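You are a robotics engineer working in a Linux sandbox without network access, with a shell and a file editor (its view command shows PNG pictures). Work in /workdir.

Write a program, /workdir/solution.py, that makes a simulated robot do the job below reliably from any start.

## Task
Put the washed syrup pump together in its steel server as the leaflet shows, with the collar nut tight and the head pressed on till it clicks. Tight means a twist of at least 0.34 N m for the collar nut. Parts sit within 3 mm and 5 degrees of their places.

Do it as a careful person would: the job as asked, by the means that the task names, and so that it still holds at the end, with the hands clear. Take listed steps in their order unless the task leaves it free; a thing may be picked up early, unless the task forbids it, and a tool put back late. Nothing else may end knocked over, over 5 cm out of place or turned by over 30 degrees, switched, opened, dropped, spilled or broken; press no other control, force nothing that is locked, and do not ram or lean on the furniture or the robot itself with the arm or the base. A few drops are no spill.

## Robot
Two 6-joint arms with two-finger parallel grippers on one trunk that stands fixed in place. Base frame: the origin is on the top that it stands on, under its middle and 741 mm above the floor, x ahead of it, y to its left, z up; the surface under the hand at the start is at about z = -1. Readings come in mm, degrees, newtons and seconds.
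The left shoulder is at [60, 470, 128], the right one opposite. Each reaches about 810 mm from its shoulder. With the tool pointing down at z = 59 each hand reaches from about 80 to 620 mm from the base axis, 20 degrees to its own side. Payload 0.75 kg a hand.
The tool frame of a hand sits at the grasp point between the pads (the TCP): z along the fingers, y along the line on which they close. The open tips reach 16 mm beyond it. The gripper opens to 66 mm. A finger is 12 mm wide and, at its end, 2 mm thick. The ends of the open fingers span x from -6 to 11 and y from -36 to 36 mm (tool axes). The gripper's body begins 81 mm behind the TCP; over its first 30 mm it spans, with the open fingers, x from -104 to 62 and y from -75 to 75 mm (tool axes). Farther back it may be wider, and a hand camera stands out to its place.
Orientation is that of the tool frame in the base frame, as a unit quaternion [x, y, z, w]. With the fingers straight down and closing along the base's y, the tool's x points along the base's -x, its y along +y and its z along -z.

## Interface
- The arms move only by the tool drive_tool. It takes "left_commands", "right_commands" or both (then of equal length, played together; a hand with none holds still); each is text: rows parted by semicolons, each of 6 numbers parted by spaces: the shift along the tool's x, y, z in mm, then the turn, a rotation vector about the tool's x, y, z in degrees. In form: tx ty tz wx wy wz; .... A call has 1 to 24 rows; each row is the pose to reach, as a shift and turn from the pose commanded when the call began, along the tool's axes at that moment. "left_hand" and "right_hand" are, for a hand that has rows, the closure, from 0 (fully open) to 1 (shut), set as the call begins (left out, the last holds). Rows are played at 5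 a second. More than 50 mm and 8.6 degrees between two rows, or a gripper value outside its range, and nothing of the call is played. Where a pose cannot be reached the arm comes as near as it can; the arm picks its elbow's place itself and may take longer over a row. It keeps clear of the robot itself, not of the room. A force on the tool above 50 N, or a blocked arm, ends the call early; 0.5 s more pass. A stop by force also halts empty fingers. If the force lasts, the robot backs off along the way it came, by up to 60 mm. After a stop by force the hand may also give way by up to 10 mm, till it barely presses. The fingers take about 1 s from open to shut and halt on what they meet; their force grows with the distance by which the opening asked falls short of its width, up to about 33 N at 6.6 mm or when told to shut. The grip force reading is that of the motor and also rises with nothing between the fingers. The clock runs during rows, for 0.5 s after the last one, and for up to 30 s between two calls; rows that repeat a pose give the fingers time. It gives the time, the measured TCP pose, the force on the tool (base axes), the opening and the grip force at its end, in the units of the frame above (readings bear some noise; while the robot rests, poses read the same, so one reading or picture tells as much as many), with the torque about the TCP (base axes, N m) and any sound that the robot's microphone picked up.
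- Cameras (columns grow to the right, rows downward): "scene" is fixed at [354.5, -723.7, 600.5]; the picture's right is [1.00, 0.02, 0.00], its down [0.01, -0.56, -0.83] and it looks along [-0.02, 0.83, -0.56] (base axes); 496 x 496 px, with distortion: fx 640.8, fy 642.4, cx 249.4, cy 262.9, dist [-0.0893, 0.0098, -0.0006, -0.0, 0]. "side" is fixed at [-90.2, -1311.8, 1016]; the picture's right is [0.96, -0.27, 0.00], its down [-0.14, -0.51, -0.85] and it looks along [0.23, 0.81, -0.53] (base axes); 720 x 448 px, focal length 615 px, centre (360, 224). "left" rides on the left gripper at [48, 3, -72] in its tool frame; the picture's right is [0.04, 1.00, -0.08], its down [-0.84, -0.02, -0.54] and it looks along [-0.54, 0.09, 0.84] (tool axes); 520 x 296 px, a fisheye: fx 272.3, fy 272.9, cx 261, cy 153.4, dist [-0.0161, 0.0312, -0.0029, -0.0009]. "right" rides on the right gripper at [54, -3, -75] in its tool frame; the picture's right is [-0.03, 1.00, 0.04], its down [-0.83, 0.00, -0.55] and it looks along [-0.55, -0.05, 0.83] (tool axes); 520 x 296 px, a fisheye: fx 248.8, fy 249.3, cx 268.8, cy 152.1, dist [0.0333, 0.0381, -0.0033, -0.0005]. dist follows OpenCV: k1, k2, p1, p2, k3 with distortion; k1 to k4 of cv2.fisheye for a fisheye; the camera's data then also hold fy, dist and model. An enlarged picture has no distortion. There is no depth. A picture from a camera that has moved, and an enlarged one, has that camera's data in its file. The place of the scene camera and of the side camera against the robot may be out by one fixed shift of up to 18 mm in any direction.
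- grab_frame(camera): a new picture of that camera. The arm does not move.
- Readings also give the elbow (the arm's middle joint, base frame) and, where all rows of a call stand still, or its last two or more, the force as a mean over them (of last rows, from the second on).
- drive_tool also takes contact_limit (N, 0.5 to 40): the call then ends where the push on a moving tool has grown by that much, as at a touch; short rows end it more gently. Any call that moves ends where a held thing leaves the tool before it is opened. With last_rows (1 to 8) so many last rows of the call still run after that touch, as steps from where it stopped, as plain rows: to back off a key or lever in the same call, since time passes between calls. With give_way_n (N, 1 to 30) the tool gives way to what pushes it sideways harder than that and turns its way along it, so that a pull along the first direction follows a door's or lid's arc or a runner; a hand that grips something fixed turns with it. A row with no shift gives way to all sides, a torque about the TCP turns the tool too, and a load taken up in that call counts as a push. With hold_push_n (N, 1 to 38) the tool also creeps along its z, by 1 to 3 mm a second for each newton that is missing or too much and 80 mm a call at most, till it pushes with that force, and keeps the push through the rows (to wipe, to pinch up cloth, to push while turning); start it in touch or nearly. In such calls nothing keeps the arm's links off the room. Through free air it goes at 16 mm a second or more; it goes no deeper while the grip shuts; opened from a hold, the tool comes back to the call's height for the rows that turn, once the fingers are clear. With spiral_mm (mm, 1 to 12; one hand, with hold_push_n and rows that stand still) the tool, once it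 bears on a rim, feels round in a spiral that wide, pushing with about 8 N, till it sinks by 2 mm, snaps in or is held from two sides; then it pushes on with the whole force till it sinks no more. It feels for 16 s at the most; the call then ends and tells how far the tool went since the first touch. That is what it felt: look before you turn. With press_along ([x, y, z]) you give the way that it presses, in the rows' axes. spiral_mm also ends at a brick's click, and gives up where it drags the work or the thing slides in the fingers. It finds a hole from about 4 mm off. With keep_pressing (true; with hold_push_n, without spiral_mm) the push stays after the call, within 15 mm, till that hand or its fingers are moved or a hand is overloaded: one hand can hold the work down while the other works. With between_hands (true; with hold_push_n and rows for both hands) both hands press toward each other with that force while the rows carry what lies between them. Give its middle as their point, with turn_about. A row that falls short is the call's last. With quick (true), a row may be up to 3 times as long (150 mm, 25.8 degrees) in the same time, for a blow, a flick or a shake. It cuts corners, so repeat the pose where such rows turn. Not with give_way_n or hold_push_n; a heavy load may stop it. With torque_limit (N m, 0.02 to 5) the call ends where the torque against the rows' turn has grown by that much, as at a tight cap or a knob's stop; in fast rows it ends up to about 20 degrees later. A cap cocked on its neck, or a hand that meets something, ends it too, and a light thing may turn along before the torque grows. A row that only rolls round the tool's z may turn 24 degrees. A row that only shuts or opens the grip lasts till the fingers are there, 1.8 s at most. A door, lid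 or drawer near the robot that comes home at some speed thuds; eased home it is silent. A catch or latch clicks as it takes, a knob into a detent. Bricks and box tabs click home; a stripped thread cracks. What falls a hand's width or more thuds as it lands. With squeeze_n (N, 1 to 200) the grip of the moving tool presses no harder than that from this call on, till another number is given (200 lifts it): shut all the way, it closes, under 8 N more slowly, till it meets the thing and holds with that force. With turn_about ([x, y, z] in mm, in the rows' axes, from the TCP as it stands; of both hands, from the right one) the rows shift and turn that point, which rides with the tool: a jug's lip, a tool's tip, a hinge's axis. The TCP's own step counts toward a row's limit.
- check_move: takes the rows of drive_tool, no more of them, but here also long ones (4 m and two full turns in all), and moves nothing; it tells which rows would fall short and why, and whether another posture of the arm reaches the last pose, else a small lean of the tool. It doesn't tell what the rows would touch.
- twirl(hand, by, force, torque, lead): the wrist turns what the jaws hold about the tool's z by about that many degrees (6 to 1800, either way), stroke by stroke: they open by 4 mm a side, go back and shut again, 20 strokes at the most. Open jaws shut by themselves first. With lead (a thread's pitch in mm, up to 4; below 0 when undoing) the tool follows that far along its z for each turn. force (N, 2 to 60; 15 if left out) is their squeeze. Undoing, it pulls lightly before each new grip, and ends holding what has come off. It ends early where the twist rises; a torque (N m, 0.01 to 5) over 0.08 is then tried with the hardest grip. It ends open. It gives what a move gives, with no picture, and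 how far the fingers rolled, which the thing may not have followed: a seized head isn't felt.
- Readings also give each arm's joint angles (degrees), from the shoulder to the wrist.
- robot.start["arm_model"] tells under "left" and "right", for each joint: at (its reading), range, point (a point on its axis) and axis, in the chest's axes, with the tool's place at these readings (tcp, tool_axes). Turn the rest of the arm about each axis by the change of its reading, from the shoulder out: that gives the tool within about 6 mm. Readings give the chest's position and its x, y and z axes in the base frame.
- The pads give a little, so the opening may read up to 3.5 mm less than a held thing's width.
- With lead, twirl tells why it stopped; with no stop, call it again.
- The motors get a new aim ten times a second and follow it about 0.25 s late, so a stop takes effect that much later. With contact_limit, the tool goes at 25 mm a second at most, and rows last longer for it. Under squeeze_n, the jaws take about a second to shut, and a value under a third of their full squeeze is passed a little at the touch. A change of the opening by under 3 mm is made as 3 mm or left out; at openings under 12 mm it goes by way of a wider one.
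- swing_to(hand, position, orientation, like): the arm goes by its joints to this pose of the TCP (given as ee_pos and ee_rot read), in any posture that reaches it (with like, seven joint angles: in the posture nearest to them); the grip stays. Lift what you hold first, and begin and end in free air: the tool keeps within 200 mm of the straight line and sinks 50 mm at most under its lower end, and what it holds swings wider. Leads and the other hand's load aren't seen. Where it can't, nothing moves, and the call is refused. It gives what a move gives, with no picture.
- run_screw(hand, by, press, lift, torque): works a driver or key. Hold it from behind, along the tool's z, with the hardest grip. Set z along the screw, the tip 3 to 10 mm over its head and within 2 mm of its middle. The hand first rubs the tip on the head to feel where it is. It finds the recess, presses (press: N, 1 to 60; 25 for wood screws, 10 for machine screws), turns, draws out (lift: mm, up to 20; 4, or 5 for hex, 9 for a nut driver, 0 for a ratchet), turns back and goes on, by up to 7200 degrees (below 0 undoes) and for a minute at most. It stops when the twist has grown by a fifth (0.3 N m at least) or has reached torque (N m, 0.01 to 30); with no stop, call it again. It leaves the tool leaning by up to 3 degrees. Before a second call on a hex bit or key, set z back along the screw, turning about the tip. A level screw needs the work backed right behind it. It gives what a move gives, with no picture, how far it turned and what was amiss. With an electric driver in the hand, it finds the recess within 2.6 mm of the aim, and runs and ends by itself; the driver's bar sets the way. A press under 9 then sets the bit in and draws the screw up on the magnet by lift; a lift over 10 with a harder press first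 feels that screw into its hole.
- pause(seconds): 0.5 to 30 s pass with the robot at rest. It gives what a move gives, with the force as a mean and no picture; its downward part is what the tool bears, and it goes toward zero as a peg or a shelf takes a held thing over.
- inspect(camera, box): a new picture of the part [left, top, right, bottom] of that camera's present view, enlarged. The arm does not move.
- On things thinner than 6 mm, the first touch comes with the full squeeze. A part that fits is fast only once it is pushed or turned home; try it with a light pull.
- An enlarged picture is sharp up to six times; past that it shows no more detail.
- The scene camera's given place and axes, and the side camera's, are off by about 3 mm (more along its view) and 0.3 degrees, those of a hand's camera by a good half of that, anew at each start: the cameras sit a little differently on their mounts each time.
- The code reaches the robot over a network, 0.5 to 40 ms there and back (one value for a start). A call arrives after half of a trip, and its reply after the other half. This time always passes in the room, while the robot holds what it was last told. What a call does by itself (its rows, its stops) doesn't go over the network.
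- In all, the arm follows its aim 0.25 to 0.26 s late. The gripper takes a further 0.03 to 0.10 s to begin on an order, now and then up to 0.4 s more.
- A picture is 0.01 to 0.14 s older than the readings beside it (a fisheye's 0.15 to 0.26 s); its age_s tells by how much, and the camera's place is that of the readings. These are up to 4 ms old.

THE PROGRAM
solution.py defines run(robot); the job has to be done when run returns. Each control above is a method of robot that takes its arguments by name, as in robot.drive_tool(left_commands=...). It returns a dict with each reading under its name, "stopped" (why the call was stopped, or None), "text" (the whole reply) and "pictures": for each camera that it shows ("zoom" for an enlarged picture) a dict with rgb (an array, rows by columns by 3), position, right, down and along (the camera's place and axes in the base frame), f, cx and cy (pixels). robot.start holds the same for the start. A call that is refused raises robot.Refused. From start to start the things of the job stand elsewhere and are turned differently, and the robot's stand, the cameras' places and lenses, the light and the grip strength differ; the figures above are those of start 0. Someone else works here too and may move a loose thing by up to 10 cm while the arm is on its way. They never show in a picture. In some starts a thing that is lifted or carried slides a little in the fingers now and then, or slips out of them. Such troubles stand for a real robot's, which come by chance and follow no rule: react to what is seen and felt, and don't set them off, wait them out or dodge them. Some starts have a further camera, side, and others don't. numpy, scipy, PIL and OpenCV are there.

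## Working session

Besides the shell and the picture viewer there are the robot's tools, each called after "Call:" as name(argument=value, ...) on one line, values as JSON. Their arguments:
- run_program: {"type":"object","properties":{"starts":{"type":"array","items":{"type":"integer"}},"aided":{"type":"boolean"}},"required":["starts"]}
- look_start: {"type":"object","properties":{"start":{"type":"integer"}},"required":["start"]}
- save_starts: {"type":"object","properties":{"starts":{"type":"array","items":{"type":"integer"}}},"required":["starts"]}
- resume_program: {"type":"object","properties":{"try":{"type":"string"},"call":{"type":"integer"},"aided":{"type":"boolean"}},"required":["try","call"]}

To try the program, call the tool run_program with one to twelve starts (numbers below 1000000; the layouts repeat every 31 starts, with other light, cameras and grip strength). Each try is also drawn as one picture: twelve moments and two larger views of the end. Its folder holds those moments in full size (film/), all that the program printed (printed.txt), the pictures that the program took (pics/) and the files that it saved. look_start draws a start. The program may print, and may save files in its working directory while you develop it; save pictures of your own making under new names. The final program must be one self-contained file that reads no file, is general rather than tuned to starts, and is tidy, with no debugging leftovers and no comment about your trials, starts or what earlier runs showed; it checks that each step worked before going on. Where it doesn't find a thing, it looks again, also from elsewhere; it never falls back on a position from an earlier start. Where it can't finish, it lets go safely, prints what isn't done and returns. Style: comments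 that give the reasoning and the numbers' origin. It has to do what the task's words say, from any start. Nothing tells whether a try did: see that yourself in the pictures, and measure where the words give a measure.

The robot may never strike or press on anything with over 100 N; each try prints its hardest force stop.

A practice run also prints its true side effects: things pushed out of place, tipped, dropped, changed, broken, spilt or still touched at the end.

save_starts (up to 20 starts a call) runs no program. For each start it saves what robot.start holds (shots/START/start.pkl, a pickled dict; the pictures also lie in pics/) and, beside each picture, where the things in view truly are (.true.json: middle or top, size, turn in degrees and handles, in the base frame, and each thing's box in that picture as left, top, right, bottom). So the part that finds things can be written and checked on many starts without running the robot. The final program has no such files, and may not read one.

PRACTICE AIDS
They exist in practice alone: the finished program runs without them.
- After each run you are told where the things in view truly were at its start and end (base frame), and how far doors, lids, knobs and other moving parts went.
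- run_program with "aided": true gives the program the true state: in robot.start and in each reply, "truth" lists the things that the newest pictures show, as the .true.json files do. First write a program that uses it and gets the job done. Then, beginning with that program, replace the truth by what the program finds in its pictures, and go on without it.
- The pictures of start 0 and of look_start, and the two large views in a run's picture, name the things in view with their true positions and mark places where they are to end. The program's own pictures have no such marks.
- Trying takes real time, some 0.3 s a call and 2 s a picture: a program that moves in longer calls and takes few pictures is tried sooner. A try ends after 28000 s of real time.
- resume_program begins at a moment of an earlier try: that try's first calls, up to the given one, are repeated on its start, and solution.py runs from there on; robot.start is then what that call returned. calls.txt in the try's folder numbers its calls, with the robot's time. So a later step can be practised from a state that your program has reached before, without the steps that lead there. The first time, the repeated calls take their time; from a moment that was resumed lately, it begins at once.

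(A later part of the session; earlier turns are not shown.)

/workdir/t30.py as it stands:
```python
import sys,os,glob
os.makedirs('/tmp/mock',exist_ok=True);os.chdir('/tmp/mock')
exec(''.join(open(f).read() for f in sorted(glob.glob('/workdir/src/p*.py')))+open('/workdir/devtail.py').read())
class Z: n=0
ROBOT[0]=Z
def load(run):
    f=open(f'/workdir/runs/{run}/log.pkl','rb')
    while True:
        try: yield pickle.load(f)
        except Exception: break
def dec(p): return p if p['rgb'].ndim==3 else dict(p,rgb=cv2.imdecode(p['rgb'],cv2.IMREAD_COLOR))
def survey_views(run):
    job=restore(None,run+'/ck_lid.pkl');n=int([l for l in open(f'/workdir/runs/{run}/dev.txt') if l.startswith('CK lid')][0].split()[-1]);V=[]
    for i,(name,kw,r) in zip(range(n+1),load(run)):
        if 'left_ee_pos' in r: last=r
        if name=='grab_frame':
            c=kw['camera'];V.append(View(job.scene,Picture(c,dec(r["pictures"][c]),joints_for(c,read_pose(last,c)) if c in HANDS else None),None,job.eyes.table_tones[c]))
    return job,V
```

```bash
cd /workdir && cp final_v15.py solution.py; grep -n "CK nut" runs/071_start401/dev.txt; sed -n '/CK nut/,$p' runs/071_start401/dev.txt | cut -c1-200 | tail -62; grep check_seat runs/071_start401/dev.txt | cut -c1-220
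```

```text
169:CK nut call 412
CK nut call 412
#412 direct nut ('left', -67, 10, 0) 
  #418 l nut:91/101/2.0
  #420 l nut:88/140/0.7
  #426 l nut:86/136/0.7
#426 take nut left open 50.0 lean/twist [10.3 66.6] mid [3.95 0.15 8.46] 
#426 fetch nut  
  #430 l nut:85/137/0.4 plu:93/69/2.3 cyl:92/48/0.8
  #431 l nut:86/130/1.0 plu:83/95/0.3 cyl:59/49/0.9
  #432 l nut:89/137/0.4 cyl:91/100/0.4 plu:94/98/1.0 lid:77/56/4.1
#432 check_mouth nut off [-11.94  41.99  38.48] tilt 0.7 lean 10.5 mid [3.87 0.16 8.46] 
  #434 l nut:88/137/0.3 cyl:92/52/0.7 plu:80/30/0.9
#434 check_mouth nut off [-1.23 -0.1  27.61] tilt 0.3 lean 10.6 mid [3.88 0.16 8.45] 
  #436 l nut:85/137/0.4 cyl:84/56/1.2 plu:78/40/1.7
#436 check_mouth nut off [ 1.84 -0.62  4.54] tilt 0.2 lean 10.6 mid [3.9  0.16 8.37] 
  #445 l nut:87/137/0.2 cyl:81/58/0.2 plu:79/43/2.0
#445 check_mouth nut off [-0.21 -0.88  0.57] tilt 0.4 lean 10.6 mid [3.9  0.17 8.35] 
  #454 l nut:86/137/0.2 cyl:81/58/0.7 plu:71/41/0.9
#454 check_mouth nut off [ 0.31 -0.52  1.55] tilt 0.4 lean 10.6 mid [3.91 0.16 8.34] 
  #461 l nut:83/137/0.3 cyl:84/56/1.3 plu:71/38/0.4
#461 check_mouth nut off [-0.39 -0.12  2.6 ] tilt 0.5 lean 10.6 mid [3.89 0.17 8.37] 
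#462 press firm False miss [-0.04 -0.89 -0.26  0.16 -0.02 -0.08] F [-0.9, 0.5, 1.6] 
  #463 l nut:83/125/0.2 plu:97/61/2.7 cyl:80/54/4.4
#463 check_mouth nut off [ 0.04 -0.14 -6.61] tilt 0.3 lean 10.6 mid [3.91 0.16 8.44] 
#463 enter nut  
#476 press firm False miss [ 0.23 -0.43 -0.43 -0.32 -0.23 -0.11] F [1.7, -3.2, 9.8] 
#477 stroke left [ 17.   5. -38.  82.] 
#477 stroke left [ 17.   5. -38.  82.] 
#477 stroke right [58. 38. 54. 30.] 
#477 stroke left [ 17.   5. -38.  82.] 
  #482 l nut:86/118/3.2 plu:96/51/1.3
#484 regrip_nut z 25.9 off [0.62 0.72] tilt 0.4 yaw 10.7 server 10.1 open 50.6 
#490 stroke left [ 16.   5. -38.  82.] 
  #494 l nut:94/119/1.9 plu:95/37/0.8
#497 regrip_nut z 25.0 off [-0.2   0.23] tilt 0.4 yaw 10.7 server 10.1 open 49.9 
#503 stroke left [ 17.  10. -37.  82.] 
  #508 l nut:88/120/4.6
#510 regrip_nut z 24.2 off [0.65 0.73] tilt 0.6 yaw 10.7 server 10.1 open 49.7 
#516 stroke left [ 17.  10. -36.  82.] 
  #520 l nut:87/122/2.3
#528 regrip_nut z 23.8 off [0.37 0.48] tilt 0.6 yaw 10.7 server 10.1 open 50.8 
#534 stroke left [ 18.  10. -43.  75.] 
  #538 l nut:86/119/2.0 plu:87/38/0.8
#547 regrip_nut z 22.8 off [-0.06  0.24] tilt 0.6 yaw 10.7 server 10.1 open 50.6 
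#552 stroke left [ 19.  10. -35.  68.] 
  #556 l nut:88/119/4.9
#565 regrip_nut z 21.8 off [1.14 0.57] tilt 0.6 yaw 10.7 server 10.1 open 50.8 
#577 stroke left [ 19.  10. -34.  68.] 
  #581 l nut:90/120/2.0 plu:93/42/0.8
#590 regrip_nut z 21.3 off [-0.48 -0.04] tilt 0.3 yaw 10.7 server 10.1 open 50.4 
#602 stroke left [ 20.  10. -34.  68.] 
  #606 l nut:87/119/2.4 plu:93/42/0.6
#611 regrip_nut z 20.3 off [-0.38 -0.21] tilt 0.5 yaw 10.7 server 10.1 open 50.4 
#623 stroke left [ 22.  10. -41.  60.] 
  #627 l nut:77/119/2.5
#631 regrip_nut z 19.4 off [-0.13 -0.13] tilt 0.4 yaw 10.7 server 10.1 open 50.2 
#103 check_seat lid z 90.7 off [0. 0.] tilt 0.0 yaw 0.0 seated True TRUE [([454.0, 70.0, 91.0], 10.0, 0, [77.0, 105.0])] 
#193 check_seat cylinder z -62.2 off [0. 0.] tilt 0.0 yaw 0.0 seated True TRUE [([454.0, 71.0, 66.0], -41.0, 0, [19.0, 114.0])] 
#226 check_seat inlet ball z 5.9 off [-0.04  0.5 ] tilt 0.1 yaw -3.7 seated True TRUE [([462.0, -155.0, -2.0], 155.0, 0, [-8.0, 4.0]), ([454.0, 70.0, 30.0], 173.0, 18, [22.0, 38.0])] 
#277 check_seat spring z 12.7 off [-0.62  1.06] tilt 1.4 yaw 8.7 seated True TRUE [([453.0, 70.0, 51.0], 47.0, 0, [30.0, 71.0])] 
#412 check_seat plunger z 54.4 off [0. 0.] tilt 0.0 yaw 0.0 seated True TRUE [([456.0, 69.0, 119.0], 80.0, 0, [71.0, 167.0])] 
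```

```bash
cd /workdir && cat > t80.py <<'E'
exec(open('/workdir/t30.py').read())
a,b=int(sys.argv[2]),int(sys.argv[3])
for i,(n,kw,r) in enumerate(load(sys.argv[1])):
    if a<=i<=b and n=='drive_tool' and ('torque_limit' in kw or 'squeeze_n' in kw):
        h='right' if 'right_commands' in kw else 'left'
        T={t['name']:t for t in r.get('truth',[])}
        print(i,'T' if 'torque_limit' in kw else 'G',np.round(r[h+'_ee_pos'],1),np.round(r[h+'_force']),r[h+'_moment'][2],r[h+'_opening'],np.round(r[h+'_joint angles'])[[1,3,4,5,6]],(r.get('stopped')or'')[:20],*[(k[-4:],*[int(v) for v in T[k]['centre']],int(T[k]['yaw']),T[k]['tilt']) for k in ('syrup server','server lid','collar nut') if k in T])
    if i>b: break
E
python3 t80.py 071_start401 430 640 | sed "s/[,']//g" | cut -c1-200
```

```text
477 G [458.4  66.7 127. ] [-4.  4. -2.] -0.01 65.5 [37. 55.  0. 77.  1.]  (rver 455 70 38 -170 0) ( lid 455 71 91 10 0) ( nut 455 71 113 -40 0)
479 G [458.6  66.9 127. ] [-1.  1. -1.] 0.02 65.5 [37. 55.  0. 77.  1.]  (rver 455 70 38 -170 0) ( lid 455 71 91 10 0) ( nut 455 71 113 -40 0)
484 G [456.3  72.  124.4] [ 3. -4.  5.] 0.0 50.6 [49. 33. -5. 98. 93.]  (rver 455 70 38 -170 0) ( lid 455 71 91 10 0) ( nut 455 71 113 -40 0)
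485 T [457.   71.5 125. ] [ 8. -9.  2.] 0.02 50.6 [44. 41. -4. 91. 62.]  (rver 455 70 38 -170 0) ( lid 455 71 92 10 0) ( nut 455 71 114 -71 0)
486 T [457.1  70.6 124.9] [  7. -10.   1.] 0.02 50.6 [42. 45. -2. 87. 30.]  (rver 455 70 38 -170 0) ( lid 455 71 92 10 0) ( nut 455 71 113 -103 0)
487 T [456.8  68.5 124.5] [-8.  4. -2.] 0.04 50.6 [42. 45.  1. 87. -3.]  (rver 455 70 38 -170 0) ( lid 455 70 91 10 0) ( nut 455 70 113 -135 0)
488 T [456.4  68.2 124.6] [-14.  11.   0.] 0.08 50.6 [ 43.  43.   4.  89. -35.]  (rver 455 71 38 -170 0) ( lid 456 70 92 10 0) ( nut 456 70 113 -166 0)
489 T [460.1  71.3 124.8] [-16.  14.  -1.] 0.05 50.6 [ 47.  36.   5.  95. -67.]  (rver 460 74 38 -175 0) ( lid 460 73 92 5 1) ( nut 460 73 113 163 1)
490 T [461.1  71.4 124.7] [-16.  15.   0.] 0.08 50.6 [ 48.  35.   6.  96. -74.]  (rver 461 74 39 -176 0) ( lid 462 73 92 4 1) ( nut 462 73 113 155 1)
492 G [461.   72.1 124.7] [-2.  1. -1.] -0.01 65.5 [ 48.  35.   6.  96. -74.]  (rver 461 75 38 -176 0) ( lid 462 74 91 4 0) ( nut 462 74 112 155 0)
497 G [463.5  75.9 123. ] [-5.  4.  1.] 0.01 49.9 [49. 32. -4. 98. 92.]  (rver 461 75 38 -176 0) ( lid 462 74 91 4 0) ( nut 462 74 112 155 0)
498 T [463.2  75.8 123.2] [ 5. -7.  0.] 0.06 49.9 [45. 40. -4. 92. 61.]  (rver 461 75 38 -176 0) ( lid 461 75 91 4 0) ( nut 461 75 112 124 0)
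499 T [464.2  74.7 122.9] [  7. -11.   2.] 0.05 49.9 [44. 42. -2. 89. 29.]  (rver 461 75 38 -176 0) ( lid 462 75 91 4 0) ( nut 462 75 112 92 0)
500 T [463.7  72.7 122.7] [-13.   7.  -0.] 0.06 49.9 [43. 44.  1. 88. -3.]  (rver 461 75 38 -176 0) ( lid 462 74 91 4 0) ( nut 462 74 112 61 0)
501 T [464.4  72.8 123. ] [-16.  13.   1.] 0.04 49.9 [ 45.  40.   4.  91. -36.]  (rver 463 76 38 -178 0) ( lid 463 75 92 2 0) ( nut 464 75 112 29 0)
502 T [469.6  77.5 122.7] [-14.  16.  -1.] 0.07 49.9 [ 48.  35.   4.  95. -67.]  (rver 470 81 38 175 0) ( lid 470 80 91 -5 0) ( nut 470 80 112 -1 0)
503 T [469.4  77.4 122.8] [-14.  16.   0.] 0.06 49.9 [ 49.  32.   4.  97. -75.]  (rver 470 81 38 175 0) ( lid 470 80 92 -5 0) ( nut 470 80 112 -10 0)
505 G [468.7  78.6 116.9] [-0. -1. -1.] 0.03 65.9 [ 49.  33.   4.  97. -75.]  (rver 470 81 38 175 0) ( lid 470 80 91 -5 0) ( nut 470 80 112 -10 0)
510 G [470.5  81.6 123.6] [ 4. -4.  6.] 0.04 49.7 [ 51.  29.  -9. 100.  94.]  (rver 470 81 38 175 0) ( lid 469 81 91 -5 0) ( nut 469 81 112 0 0)
511 T [470.8  81.8 123.5] [ 7. -8.  3.] 0.08 49.7 [43. 44. -8. 88. 64.]  (rver 470 81 38 175 0) ( lid 469 81 91 -5 0) ( nut 469 81 111 -31 0)
512 T [471.7  81.1 123.5] [ 2. -4.  1.] 0.03 49.7 [39. 51. -4. 81. 31.]  (rver 470 81 38 175 0) ( lid 470 81 91 -5 0) ( nut 470 81 111 -63 0)
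513 T [471.5  79.7 123.6] [-7.  5. -0.] 0.01 49.7 [38. 53.  1. 79. -2.]  (rver 470 81 38 175 0) ( lid 470 81 91 -5 0) ( nut 470 81 111 -95 0)
514 T [472.   79.3 123.7] [-14.  10.   0.] 0.04 49.7 [ 41.  49.   6.  83. -36.]  (rver 471 81 38 174 0) ( lid 472 81 92 -6 0) ( nut 472 81 111 -126 0)
515 T [476.9  82.7 123.7] [-14.  14.   0.] 0.02 49.7 [ 46.  39.   9.  92. -68.]  (rver 477 85 38 168 0) ( lid 477 84 92 -12 0) ( nut 477 84 111 -157 1)
516 T [477.   83.  123.6] [-15.  14.  -1.] 0.07 49.7 [ 48.  36.  10.  94. -75.]  (rver 477 85 38 168 0) ( lid 477 84 92 -12 0) ( nut 477 84 111 -165 0)
518 G [477.2  83.  123.5] [ 4. -5.  0.] -0.01 65.7 [ 48.  36.  10.  94. -75.]  (rver 477 85 38 168 0) ( lid 477 85 91 -12 0) ( nut 477 85 111 -165 0)
528 G [478.6  85.7 122.1] [-5.  2.  2.] -0.01 50.8 [ 52.  27.  -9. 101.  93.]  (rver 477 85 38 168 0) ( lid 477 85 91 -12 0) ( nut 477 85 111 -165 0)
529 T [479.2  85.7 122.6] [  8. -10.   0.] 0.04 50.8 [45. 41. -8. 90. 63.]  (rver 477 85 38 168 0) ( lid 477 85 92 -13 1) ( nut 477 85 111 164 1)
530 T [479.4  85.5 122.2] [ 7. -8.  0.] 0.05 50.8 [40. 49. -4. 82. 31.]  (rver 477 85 38 168 0) ( lid 478 86 91 -12 0) ( nut 478 86 111 132 0)
531 T [478.7  83.7 122.9] [-7.  5.  0.] 0.04 50.8 [40. 51.  1. 80. -3.]  (rver 477 85 38 168 0) ( lid 478 85 92 -12 0) ( nut 478 84 112 101 0)
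532 T [479.1  83.  123.1] [-15.  11.   1.] 0.03 50.8 [ 42.  46.   6.  84. -36.]  (rver 477 85 38 168 0) ( lid 478 84 92 -12 1) ( nut 478 84 111 69 1)
533 T [479.9  83.7 122.4] [-16.  12.  -1.] 0.09 50.8 [ 47.  37.   9.  93. -68.]  (rver 479 86 38 166 0) ( lid 480 86 92 -14 1) ( nut 480 85 111 38 1)
534 T [480.2  83.6 122.5] [-16.  13.   0.] 0.12 50.8 [ 50.  32.  10.  96. -75.]  (rver 480 86 38 166 0) ( lid 480 86 92 -14 1) ( nut 480 85 111 30 1)
536 G [479.8  83.8 122.3] [ 8. -7.  2.] 0.02 65.7 [ 49.  33.  10.  96. -75.]  (rver 479 86 38 166 0) ( lid 480 86 91 -14 0) ( nut 480 86 110 30 0)
547 G [480.1  87.8 120.4] [-2.  2.  0.] -0.06 50.6 [ 48.  36. -10.  94.  80.]  (rver 479 86 38 166 0) ( lid 479 87 91 -14 0) ( nut 479 87 110 30 0)
548 T [480.2  87.5 120.7] [ 7. -9.  1.] 0.05 50.6 [41. 48. -8. 83. 49.]  (rver 479 86 38 166 0) ( lid 479 87 92 -14 1) ( nut 479 87 111 -2 1)
549 T [481.2  86.6 120.4] [ 5. -7.  0.] 0.05 50.6 [38. 54. -2. 78. 15.]  (rver 479 86 38 166 0) ( lid 480 87 92 -14 0) ( nut 480 87 110 -34 0)
550 T [481.9  85.6 120.6] [-14.   9.  -1.] 0.04 50.6 [ 39.  52.   4.  79. -19.]  (rver 480 86 39 166 0) ( lid 481 87 92 -14 1) ( nut 481 87 110 -65 1)
551 T [484.   85.5 120.6] [-14.  11.  -1.] 0.05 50.6 [ 43.  45.   9.  85. -52.]  (rver 483 88 39 163 1) ( lid 484 87 92 -17 1) ( nut 484 86 110 -96 1)
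552 T [487.5  87.  120.7] [-15.  13.  -2.] 0.08 50.6 [ 49.  33.  11.  95. -76.]  (rver 487 89 39 160 1) ( lid 488 88 92 -20 1) ( nut 488 88 110 -120 1)
554 G [487.3  87.9 118.8] [ 8. -6.  3.] -0.01 65.5 [ 49.  34.  11.  94. -76.]  (rver 486 89 38 160 0) ( lid 487 89 91 -20 0) ( nut 487 89 109 -120 0)
565 G [488.   89.5 126.3] [-1. -1.  1.] 0.02 50.8 [50. 32. -9. 96. 80.]  (rver 486 89 38 160 0) ( lid 487 89 91 -20 0) ( nut 487 89 109 -120 0)
566 T [488.3  89.5 126.5] [ 8. -9.  2.] 0.06 50.8 [46. 37. -8. 92. 68.]  (rver 486 89 38 160 0) ( lid 487 89 91 -20 0) ( nut 487 89 109 -132 0)
567 T [488.3  89.6 126.2] [ 8. -8.  2.] 0.02 50.8 [44. 42. -7. 88. 56.]  (rver 486 89 38 160 0) ( lid 487 89 91 -20 0) ( nut 487 89 109 -144 0)
568 T [488.3  89.6 126.3] [ 7. -8.  2.] 0.04 50.8 [42. 46. -6. 84. 44.]  (rver 486 89 38 160 0) ( lid 487 89 91 -20 0) ( nut 487 89 109 -156 0)
569 T [488.5  89.6 126.3] [ 6. -8.  1.] 0.0 50.8 [41. 48. -4. 82. 31.]  (rver 486 89 38 160 0) ( lid 487 90 91 -20 0) ( nut 487 90 109 -168 0)
570 T [488.3  89.3 126.2] [ 6. -6.  1.] 0.06 50.8 [40. 50. -2. 81. 19.]  (rver 486 89 38 160 0) ( lid 487 90 91 -20 0) ( nut 487 90 109 180 0)
571 T [488.3  89.1 126.2] [ 2. -4.  0.] 0.03 50.8 [40. 50.  0. 80.  6.]  (rver 486 89 38 160 0) ( lid 487 90 91 -20 0) ( nut 487 90 109 168 0)
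572 T [488.3  87.9 126.4] [-14.  10.  -2.] 0.05 50.8 [40. 49.  2. 81. -7.]  (rver 487 89 38 160 0) ( lid 487 89 92 -20 0) ( nut 487 89 109 156 0)
573 T [488.8  87.2 126.9] [-14.  11.  -1.] 0.04 50.8 [ 41.  47.   4.  82. -19.]  (rver 487 89 39 160 1) ( lid 488 88 92 -20 1) ( nut 488 88 110 144 1)
574 T [490.6  88.4 127. ] [-14.  10.  -2.] 0.06 50.8 [ 42.  45.   6.  84. -32.]  (rver 489 91 38 157 0) ( lid 490 90 92 -23 1) ( nut 490 89 110 132 1)
575 T [492.2  88.9 127.2] [-3.  3.  1.] 0.04 50.8 [ 44.  42.   8.  87. -44.]  (rver 492 92 38 155 0) ( lid 492 91 92 -25 1) ( nut 492 90 110 120 1)
576 T [492.5  89.2 127. ] [-15.  11.  -1.] 0.08 50.8 [ 46.  38.   9.  90. -56.]  (rver 492 92 38 155 0) ( lid 492 91 92 -25 1) ( nut 492 91 110 109 1)
577 T [492.7  88.9 127.3] [-3.  5.  3.] -0.01 50.8 [ 48.  35.   9.  93. -60.]  (rver 493 92 38 154 0) ( lid 493 91 93 -26 1) ( nut 493 90 110 104 1)
579 G [493.8  89.1 130.9] [-2.  1. -1.] 0.04 65.9 [ 48.  34.   9.  93. -60.]  (rver 492 92 38 154 0) ( lid 493 92 91 -26 0) ( nut 493 92 109 104 0)
590 G [494.3  92.6 124.6] [ 4. -4.  5.] 0.03 50.4 [ 53.  26.  -8. 100.  80.]  (rver 492 92 38 154 0) ( lid 493 92 91 -26 0) ( nut 493 92 109 104 0)
591 T [493.9  93.  126.6] [-3.  3. -5.] 0.03 50.4 [48. 34. -8. 94. 68.]  (rver 492 92 38 154 0) ( lid 492 92 93 -26 0) ( nut 492 92 110 92 0)
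592 T [494.2  92.7 125.5] [ 8. -9.  2.] 0.07 50.4 [46. 39. -7. 90. 56.]  (rver 492 92 38 154 0) ( lid 493 92 92 -26 1) ( nut 493 92 109 80 1)
593 T [494.8  92.2 125. ] [ 7. -8.  2.] 0.02 50.4 [44. 42. -6. 87. 45.]  (rver 492 92 38 154 0) ( lid 493 92 92 -26 0) ( nut 493 92 109 69 0)
594 T [494.7  92.  124.9] [ 7. -8.  2.] 0.05 50.4 [42. 45. -4. 84. 32.]  (rver 492 92 38 154 0) ( lid 493 92 92 -26 0) ( nut 493 92 109 57 0)
595 T [494.9  91.7 124.6] [ 6. -6.  2.] 0.09 50.4 [42. 46. -2. 83. 20.]  (rver 492 92 38 154 0) ( lid 493 92 91 -26 0) ( nut 493 92 108 45 0)
596 T [494.9  91.4 124.7] [ 3. -6.  3.] 0.0 50.4 [42. 46. -0. 83.  7.]  (rver 492 92 38 154 0) ( lid 493 92 91 -26 0) ( nut 493 92 108 33 0)
597 T [495.6  90.6 125.2] [-14.  10.  -1.] 0.08 50.4 [42. 46.  2. 83. -6.]  (rver 493 92 39 154 1) ( lid 494 92 92 -26 1) ( nut 494 91 109 21 1)
598 T [495.2  90.2 125.4] [-15.   9.  -1.] 0.06 50.4 [ 42.  45.   3.  84. -18.]  (rver 493 92 39 154 1) ( lid 494 92 92 -26 1) ( nut 494 91 109 9 1)
599 T [495.5  89.7 125.8] [-16.  10.  -2.] 0.02 50.4 [ 44.  43.   5.  86. -30.]  (rver 493 92 39 154 1) ( lid 495 91 92 -26 1) ( nut 495 91 109 -3 1)
600 T [495.6  89.5 126.1] [-17.  11.  -0.] 0.11 50.4 [ 45.  40.   6.  88. -43.]  (rver 494 92 39 153 1) ( lid 495 91 93 -27 1) ( nut 495 91 110 -15 1)
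601 T [495.3  89.7 126.1] [-16.  11.   0.] 0.05 50.4 [ 46.  38.   8.  90. -55.]  (rver 495 92 38 153 0) ( lid 495 92 93 -27 1) ( nut 495 91 110 -27 2)
602 T [496.6  90.7 124.2] [-2. -0. 12.] -0.01 50.4 [ 48.  35.   8.  92. -59.]  (rver 496 93 38 151 0) ( lid 496 92 91 -29 0) ( nut 496 92 108 -30 0)
604 G [496.5  91.4 124.2] [ 4. -3.  1.] -0.04 66.1 [ 47.  36.   8.  91. -59.]  (rver 496 93 38 151 0) ( lid 496 92 91 -29 0) ( nut 496 92 108 -30 0)
611 G [497.5  92.8 117.1] [-5.  3.  2.] 0.01 50.4 [53. 28. -9. 98. 79.]  (rver 496 93 38 151 0) ( lid 496 92 91 -29 0) ( nut 496 92 108 -30 0)
612 T [496.7  93.4 117.1] [ 9. -8.  6.] 0.07 50.4 [48. 36. -9. 92. 68.]  (rver 496 93 38 151 0) ( lid 495 93 91 -29 0) ( nut 495 93 108 -42 0)
613 T [497.2  93.3 117.3] [ 4. -4.  2.] 0.08 50.4 [46. 40. -8. 88. 57.]  (rver 496 93 38 151 0) ( lid 496 93 91 -29 0) ( nut 496 93 108 -54 0)
614 T [497.3  93.  117.2] [ 8. -8.  5.] 0.05 50.4 [44. 44. -6. 85. 44.]  (rver 496 93 38 151 0) ( lid 496 93 91 -29 0) ( nut 496 93 108 -66 0)
615 T [497.5  92.8 117.2] [ 1. -3.  2.] 0.03 50.4 [42. 47. -5. 82. 32.]  (rver 496 93 38 151 0) ( lid 496 93 91 -29 0) ( nut 496 93 108 -78 0)
616 T [497.6  92.5 117.1] [ 5. -6.  6.] 0.0 50.4 [42. 48. -3. 81. 19.]  (rver 496 93 38 151 0) ( lid 496 93 91 -29 0) ( nut 496 93 108 -90 0)
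617 T [497.5  92.5 116.9] [ 2. -4.  3.] 0.04 50.4 [41. 49. -1. 80.  6.]  (rver 496 93 38 151 0) ( lid 497 93 91 -29 0) ( nut 497 93 108 -102 0)
618 T [497.6  92.2 116.9] [-12.   7.   5.] 0.07 50.4 [41. 49.  2. 80. -6.]  (rver 496 93 38 151 0) ( lid 497 93 91 -29 0) ( nut 497 93 107 -114 0)
619 T [498.   92.  116.9] [-15.  10.   5.] 0.09 50.4 [ 42.  47.   4.  81. -19.]  (rver 496 93 38 151 0) ( lid 497 93 91 -29 0) ( nut 497 93 107 -126 0)
620 T [497.8  91.8 117.1] [-13.   8.   6.] 0.06 50.4 [ 43.  46.   6.  83. -32.]  (rver 496 93 38 151 0) ( lid 497 93 91 -29 0) ( nut 497 93 107 -138 0)
621 T [498.3  91.3 117.3] [-20.  13.   6.] 0.08 50.4 [ 45.  42.   8.  86. -44.]  (rver 497 93 39 151 0) ( lid 498 92 92 -29 0) ( nut 498 92 108 -150 0)
622 T [500.2  92.  116.8] [-19.  14.   6.] 0.09 50.4 [ 48.  37.   9.  90. -56.]  (rver 499 93 38 149 0) ( lid 500 93 91 -31 0) ( nut 500 93 107 -162 0)
623 T [500.5  91.8 116.9] [-18.  14.   7.] 0.06 50.4 [ 49.  35.   9.  92. -60.]  (rver 499 93 38 149 0) ( lid 500 93 91 -31 0) ( nut 500 93 107 -166 0)
625 G [500.4  92.  116.4] [ 6. -4.  2.] -0.01 66.1 [ 49.  35.   9.  91. -60.]  (rver 499 93 38 149 0) ( lid 500 93 91 -31 0) ( nut 500 93 107 -166 0)
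631 G [501.3  94.2 119.1] [-7.  8.  0.] 0.01 50.2 [49. 34. -9. 92. 66.]  (rver 499 93 38 149 0) ( lid 499 94 91 -31 0) ( nut 499 94 107 -166 0)
633 G [500.9  94.6 119.2] [ 1. -0.  0.] 0.0 66.1 [49. 34. -9. 92. 66.]  (rver 499 93 38 149 0) ( lid 499 94 91 -31 0) ( nut 499 94 107 -166 0)
```

```bash
cd /workdir && cat mock.py; grep -n -A12 "^def toppled" core.py; grep -n "^TOPPLED" -A3 core.py; cd runs/070_start400/pics; for f in $(ls *.json | sort -n | awk -F_ '$1>235'); do echo -n "$f "; python3 -c "import json,sys;d=json.load(open('$f'));print(d['position'],d['along'])"; done | grep -v "^[0-9]*_zoom.json \[35[0-9].*-7[0-9][0-9]" | awk '{k=$2$3$4; if(k!=p) print; p=k}'
```

```text
"""logic-only dry run from a survey checkpoint: ideal arm, fits always succeed"""
import sys,os,time,subprocess,glob
D=os.environ.get('MD','/tmp/mock');os.makedirs(D,exist_ok=True);os.chdir(D)
exec(''.join(open(f).read() for f in sorted(glob.glob('/workdir/src/p*.py')))+open('/workdir/devtail.py').read())
class Mock:
    class Refused(Exception): pass
    def __init__(s): s.start={};s.turned=0;s.M=0
    def drive_tool(s,**kw):
        job=s.job;sc=job.scene;h='left' if 'left_commands' in kw else 'right';a=job.arms[h]
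        rows=np.array([r.split() for r in kw[h+'_commands'].split(';')],float);P=[np.eye(4)]+[frame(turn(r[3:]),r[:3]) for r in rows]
        for p,q in zip(P,P[1:]):
            d=step_between(p,q);assert norm(d[:3])<=50 and norm(d[3:])<=8.6,d
        qc=joints_for(h,a.command@P[-1]);lo,hi=qc-a.lead(qc,1),qc-a.lead(qc,-1)
        q=a.q
        for p in P[1:]:
            qc=joints_for(h,a.command@p);q=np.clip(q,qc-a.lead(qc,1),qc-a.lead(qc,-1))
            if (q<JOINT_LOW-4).any() or (q>JOINT_HIGH+4).any(): dlog('  RANGE',q);s.bad+=1
        r=dict(stopped=None,heard=None)
        for k in HANDS:
            p=forward(k,q if k==h else sc.q[k]);r[k+'_ee_pos']=p[:3,3];r[k+'_ee_rot']=Rotation.from_matrix(p[:3,:3]).as_quat();r[k+'_opening']=sc.opening[k];r[k+'_force']=[0,0,14*s.M];r[k+'_moment']=[0,0,0.6*s.M]
        if h+'_hand' in kw:
            o=66*(1-kw[h+'_hand']);r[h+'_opening']=o if o>0 else grasp_of(s.name).width*sc.scale-1
        if 'torque_limit' in kw:
            s.turned+=abs(turn_of(P[-1])[2])
            if s.turned>900: r['stopped']='torque';sc.nominal['nut'][2,3]=20.3
        if s.name=='lid' and sc.parent['lid']==h and job.entered('lid'):
            deep=sc.points('server',90.6*UP)[2]-(sc.tool(h,q)@sc.relative('lid'))[2,3]
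            if deep>0: r[h+'_force']=[0,0,15];r[h+'_ee_pos']=r[h+'_ee_pos']+deep*UP
        if s.name=='plunger' and sc.parent['plunger']==h and job.entered('plunger'):
            deep=sc.points('cylinder',54.4*UP)[2]-(sc.tool(h,q)@sc.relative('plunger'))[2,3]
            if deep>0: r[h+'_force']=[0,0,25];r[h+'_ee_pos']=r[h+'_ee_pos']+deep*UP
        if s.name=='head' and job.entered('head') and job.scene.pose('head')[2,3]<job.plan.head_place()[2]+1: r['heard']='snap'
        if s.name=='head' and sc.parent['head']==h and job.entered('head'):
            deep=job.plan.head_place()[2]-(sc.tool(h,q)@sc.relative('head'))[2,3]
            if deep>0: r[h+'_force']=[0,0,25];r[h+'_ee_pos']=r[h+'_ee_pos']+deep*UP
        return r
    def inspect(s,camera,box): return dict(pictures=dict(zoom=s.job.eyes.lenses[camera].data))
    def grab_frame(s,camera): return dict(pictures={camera:s.job.eyes.lenses[camera].data})
Logged.put=lambda *a:None
Scene.see=lambda s,p,n,**k:Fit(0.9,100)
Eyes.search=lambda s,v,m:None
overlay=lambda *a:None;save=lambda *a:None;relief_picture=lambda *a:None
for path in sys.argv[1:]:
    open('dev.txt','w');m=Mock();m.bad=0;job=m.job=restore(m,path if path.endswith('pkl') else path+'/ck_lid.pkl');t=time.time()
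    [a.__dict__.setdefault('band',Arm.BAND) for a in job.arms.values()];job.scene.__dict__.setdefault('pinned',{});job.plan.__dict__.setdefault('failed',[]);job.eyes.doubtful=[];job.plan.most_load=10.8
    def th(arm,w,job=job,m=m):
        m.M=1;r=Job.twist_home(job,arm,w);m.M=0;return r
    job.twist_home=th
    if path=='031_start32': job.scene.put('outlet ball','table',frame(position=(464,64,0)),[0]*6);job.plan.clutter.clear(job.scene)
    _co=Job.close_on
    def co(n,*a,job=job,m=m):
        old,m.name=m.name,n;_co(job,n,*a);m.name=old
    job.close_on=co
    try:
        for n in PARTS[1:int(os.environ.get('LAST',99))]: m.name=n;job.persist(job.install,n)
        job.leave()
    except (Trouble,GiveUp) as e: print('FAILED',n,e)
    print(path,'bad',m.bad,'t',round(time.time()-t),'relays',[l.split()[2][:3] for l in open('dev.txt') if 'set_down' in l],[l.strip().split(' ',2)[2] for l in open('dev.txt') if ' stroke' in l],[' '.join(l.split()[3:4]+l.split('twist')[1].replace('[','').split()[:1]) for l in open('dev.txt') if 'take lid' in l],job.plan.most_load)
509:def toppled(name, scale, side=1):
510-    """The pose of a part that lies with its middle over the origin and its top toward this side of x."""
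511-    tilt, height = TOPPLED[name]
512-    axes = rot_y(side * tilt)
513-    return frame(axes, scale * (height * UP - SHAPES[name].height / 2 * axes[:, 2]))
514-
515-
516-def upended(name, scale):
517-    """The pose of a part that lies on its top."""
518-    return frame(turn((180, 0, 0)), scale * SHAPES[name].height * UP)
519-
520-
521-# The gripper in tool axes, measured in pictures from the side. A finger is a wedge; each row
503:TOPPLED = {"cylinder": (87.6, 19.75), "spring": (90.0, 12.2), "plunger": (93.2, 11.65),
504-           "nut": (90.0, 27.4), "ring": (90.0, 14.6), "head": (68.6, 19.9)}
505-SPOUT_ROLL = 78.4            # the toppled head rolls till its spout, this far from straight down, meets the table
506-UPENDING = ("nut", "head")   # these may land on their tops; the ring is alike at both ends
236_zoom.json [131.3, -226.9, 999.9] [0.1604, 0.1364, -0.9776]
242_right.json [313.5, -272.4, 331.8] [0.5684, 0.3894, -0.7248]
247_scene.json [131.3, -226.9, 999.9] [0.1604, 0.1364, -0.9776]
256_zoom.json [281.6, -348.8, 139.0] [0.6385, 0.1986, -0.7436]
262_right.json [435.3, -319.6, 200.6] [-0.5772, 0.3815, -0.7221]
265_zoom.json [426.9, -321.1, 126.5] [-0.5756, 0.3887, -0.7195]
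267_zoom.json [422.9, -323.0, 107.4] [-0.5671, 0.3941, -0.7232]
275_zoom.json [417.1, -323.1, 117.7] [-0.5724, 0.3962, -0.7179]
280_right.json [232.7, -40.0, 116.2] [0.3081, 0.5671, -0.7639]
292_zoom.json [232.7, -38.5, 154.4] [0.3216, 0.5762, -0.7513]
297_right.json [177.8, -136.2, 188.2] [0.4727, 0.6356, -0.6105]
300_zoom.json [186.2, -125.1, 118.3] [0.4752, 0.6276, -0.6168]
302_zoom.json [194.1, -120.4, 100.9] [0.4789, 0.6349, -0.6062]
309_zoom.json [203.4, -114.2, 108.1] [0.4721, 0.6315, -0.6152]
321_right.json [205.7, -113.3, 258.1] [0.4536, 0.6409, -0.6194]
323_scene.json [131.3, -226.9, 999.9] [0.1604, 0.1364, -0.9776]
325_right.json [205.7, -113.3, 258.1] [0.4536, 0.6409, -0.6193]
326_scene.json [131.3, -226.9, 999.9] [0.1604, 0.1364, -0.9776]
337_zoom.json [443.5, -191.7, 137.4] [0.6576, 0.0975, -0.747]
340_right.json [436.0, -198.4, 335.0] [0.6581, 0.1084, -0.7451]
349_scene.json [131.3, -226.9, 999.9] [0.1604, 0.1364, -0.9776]
360_zoom.json [175.2, -181.2, 137.3] [0.3481, 0.5772, -0.7387]
365_right.json [164.7, -201.0, 185.9] [0.4385, 0.6569, -0.6134]
368_zoom.json [172.1, -190.8, 120.1] [0.4472, 0.6544, -0.6096]
370_zoom.json [178.4, -183.6, 99.7] [0.4491, 0.6517, -0.6113]
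380_zoom.json [184.4, -181.9, 106.0] [0.4701, 0.6459, -0.6015]
```

```bash
cd /workdir && cmp solution.py final_v15.py && wc -l src/*.py && ls runs | tail -5
```

```text
   313 src/p1_base.py
   248 src/p2_shapes.py
   359 src/p3_filter.py
   201 src/p4_arms.py
   567 src/p5_plan.py
   359 src/p6_find.py
   776 src/p7_job.py
  2823 total
070_start406
070_start407
070_start408
071_start400
071_start401
```

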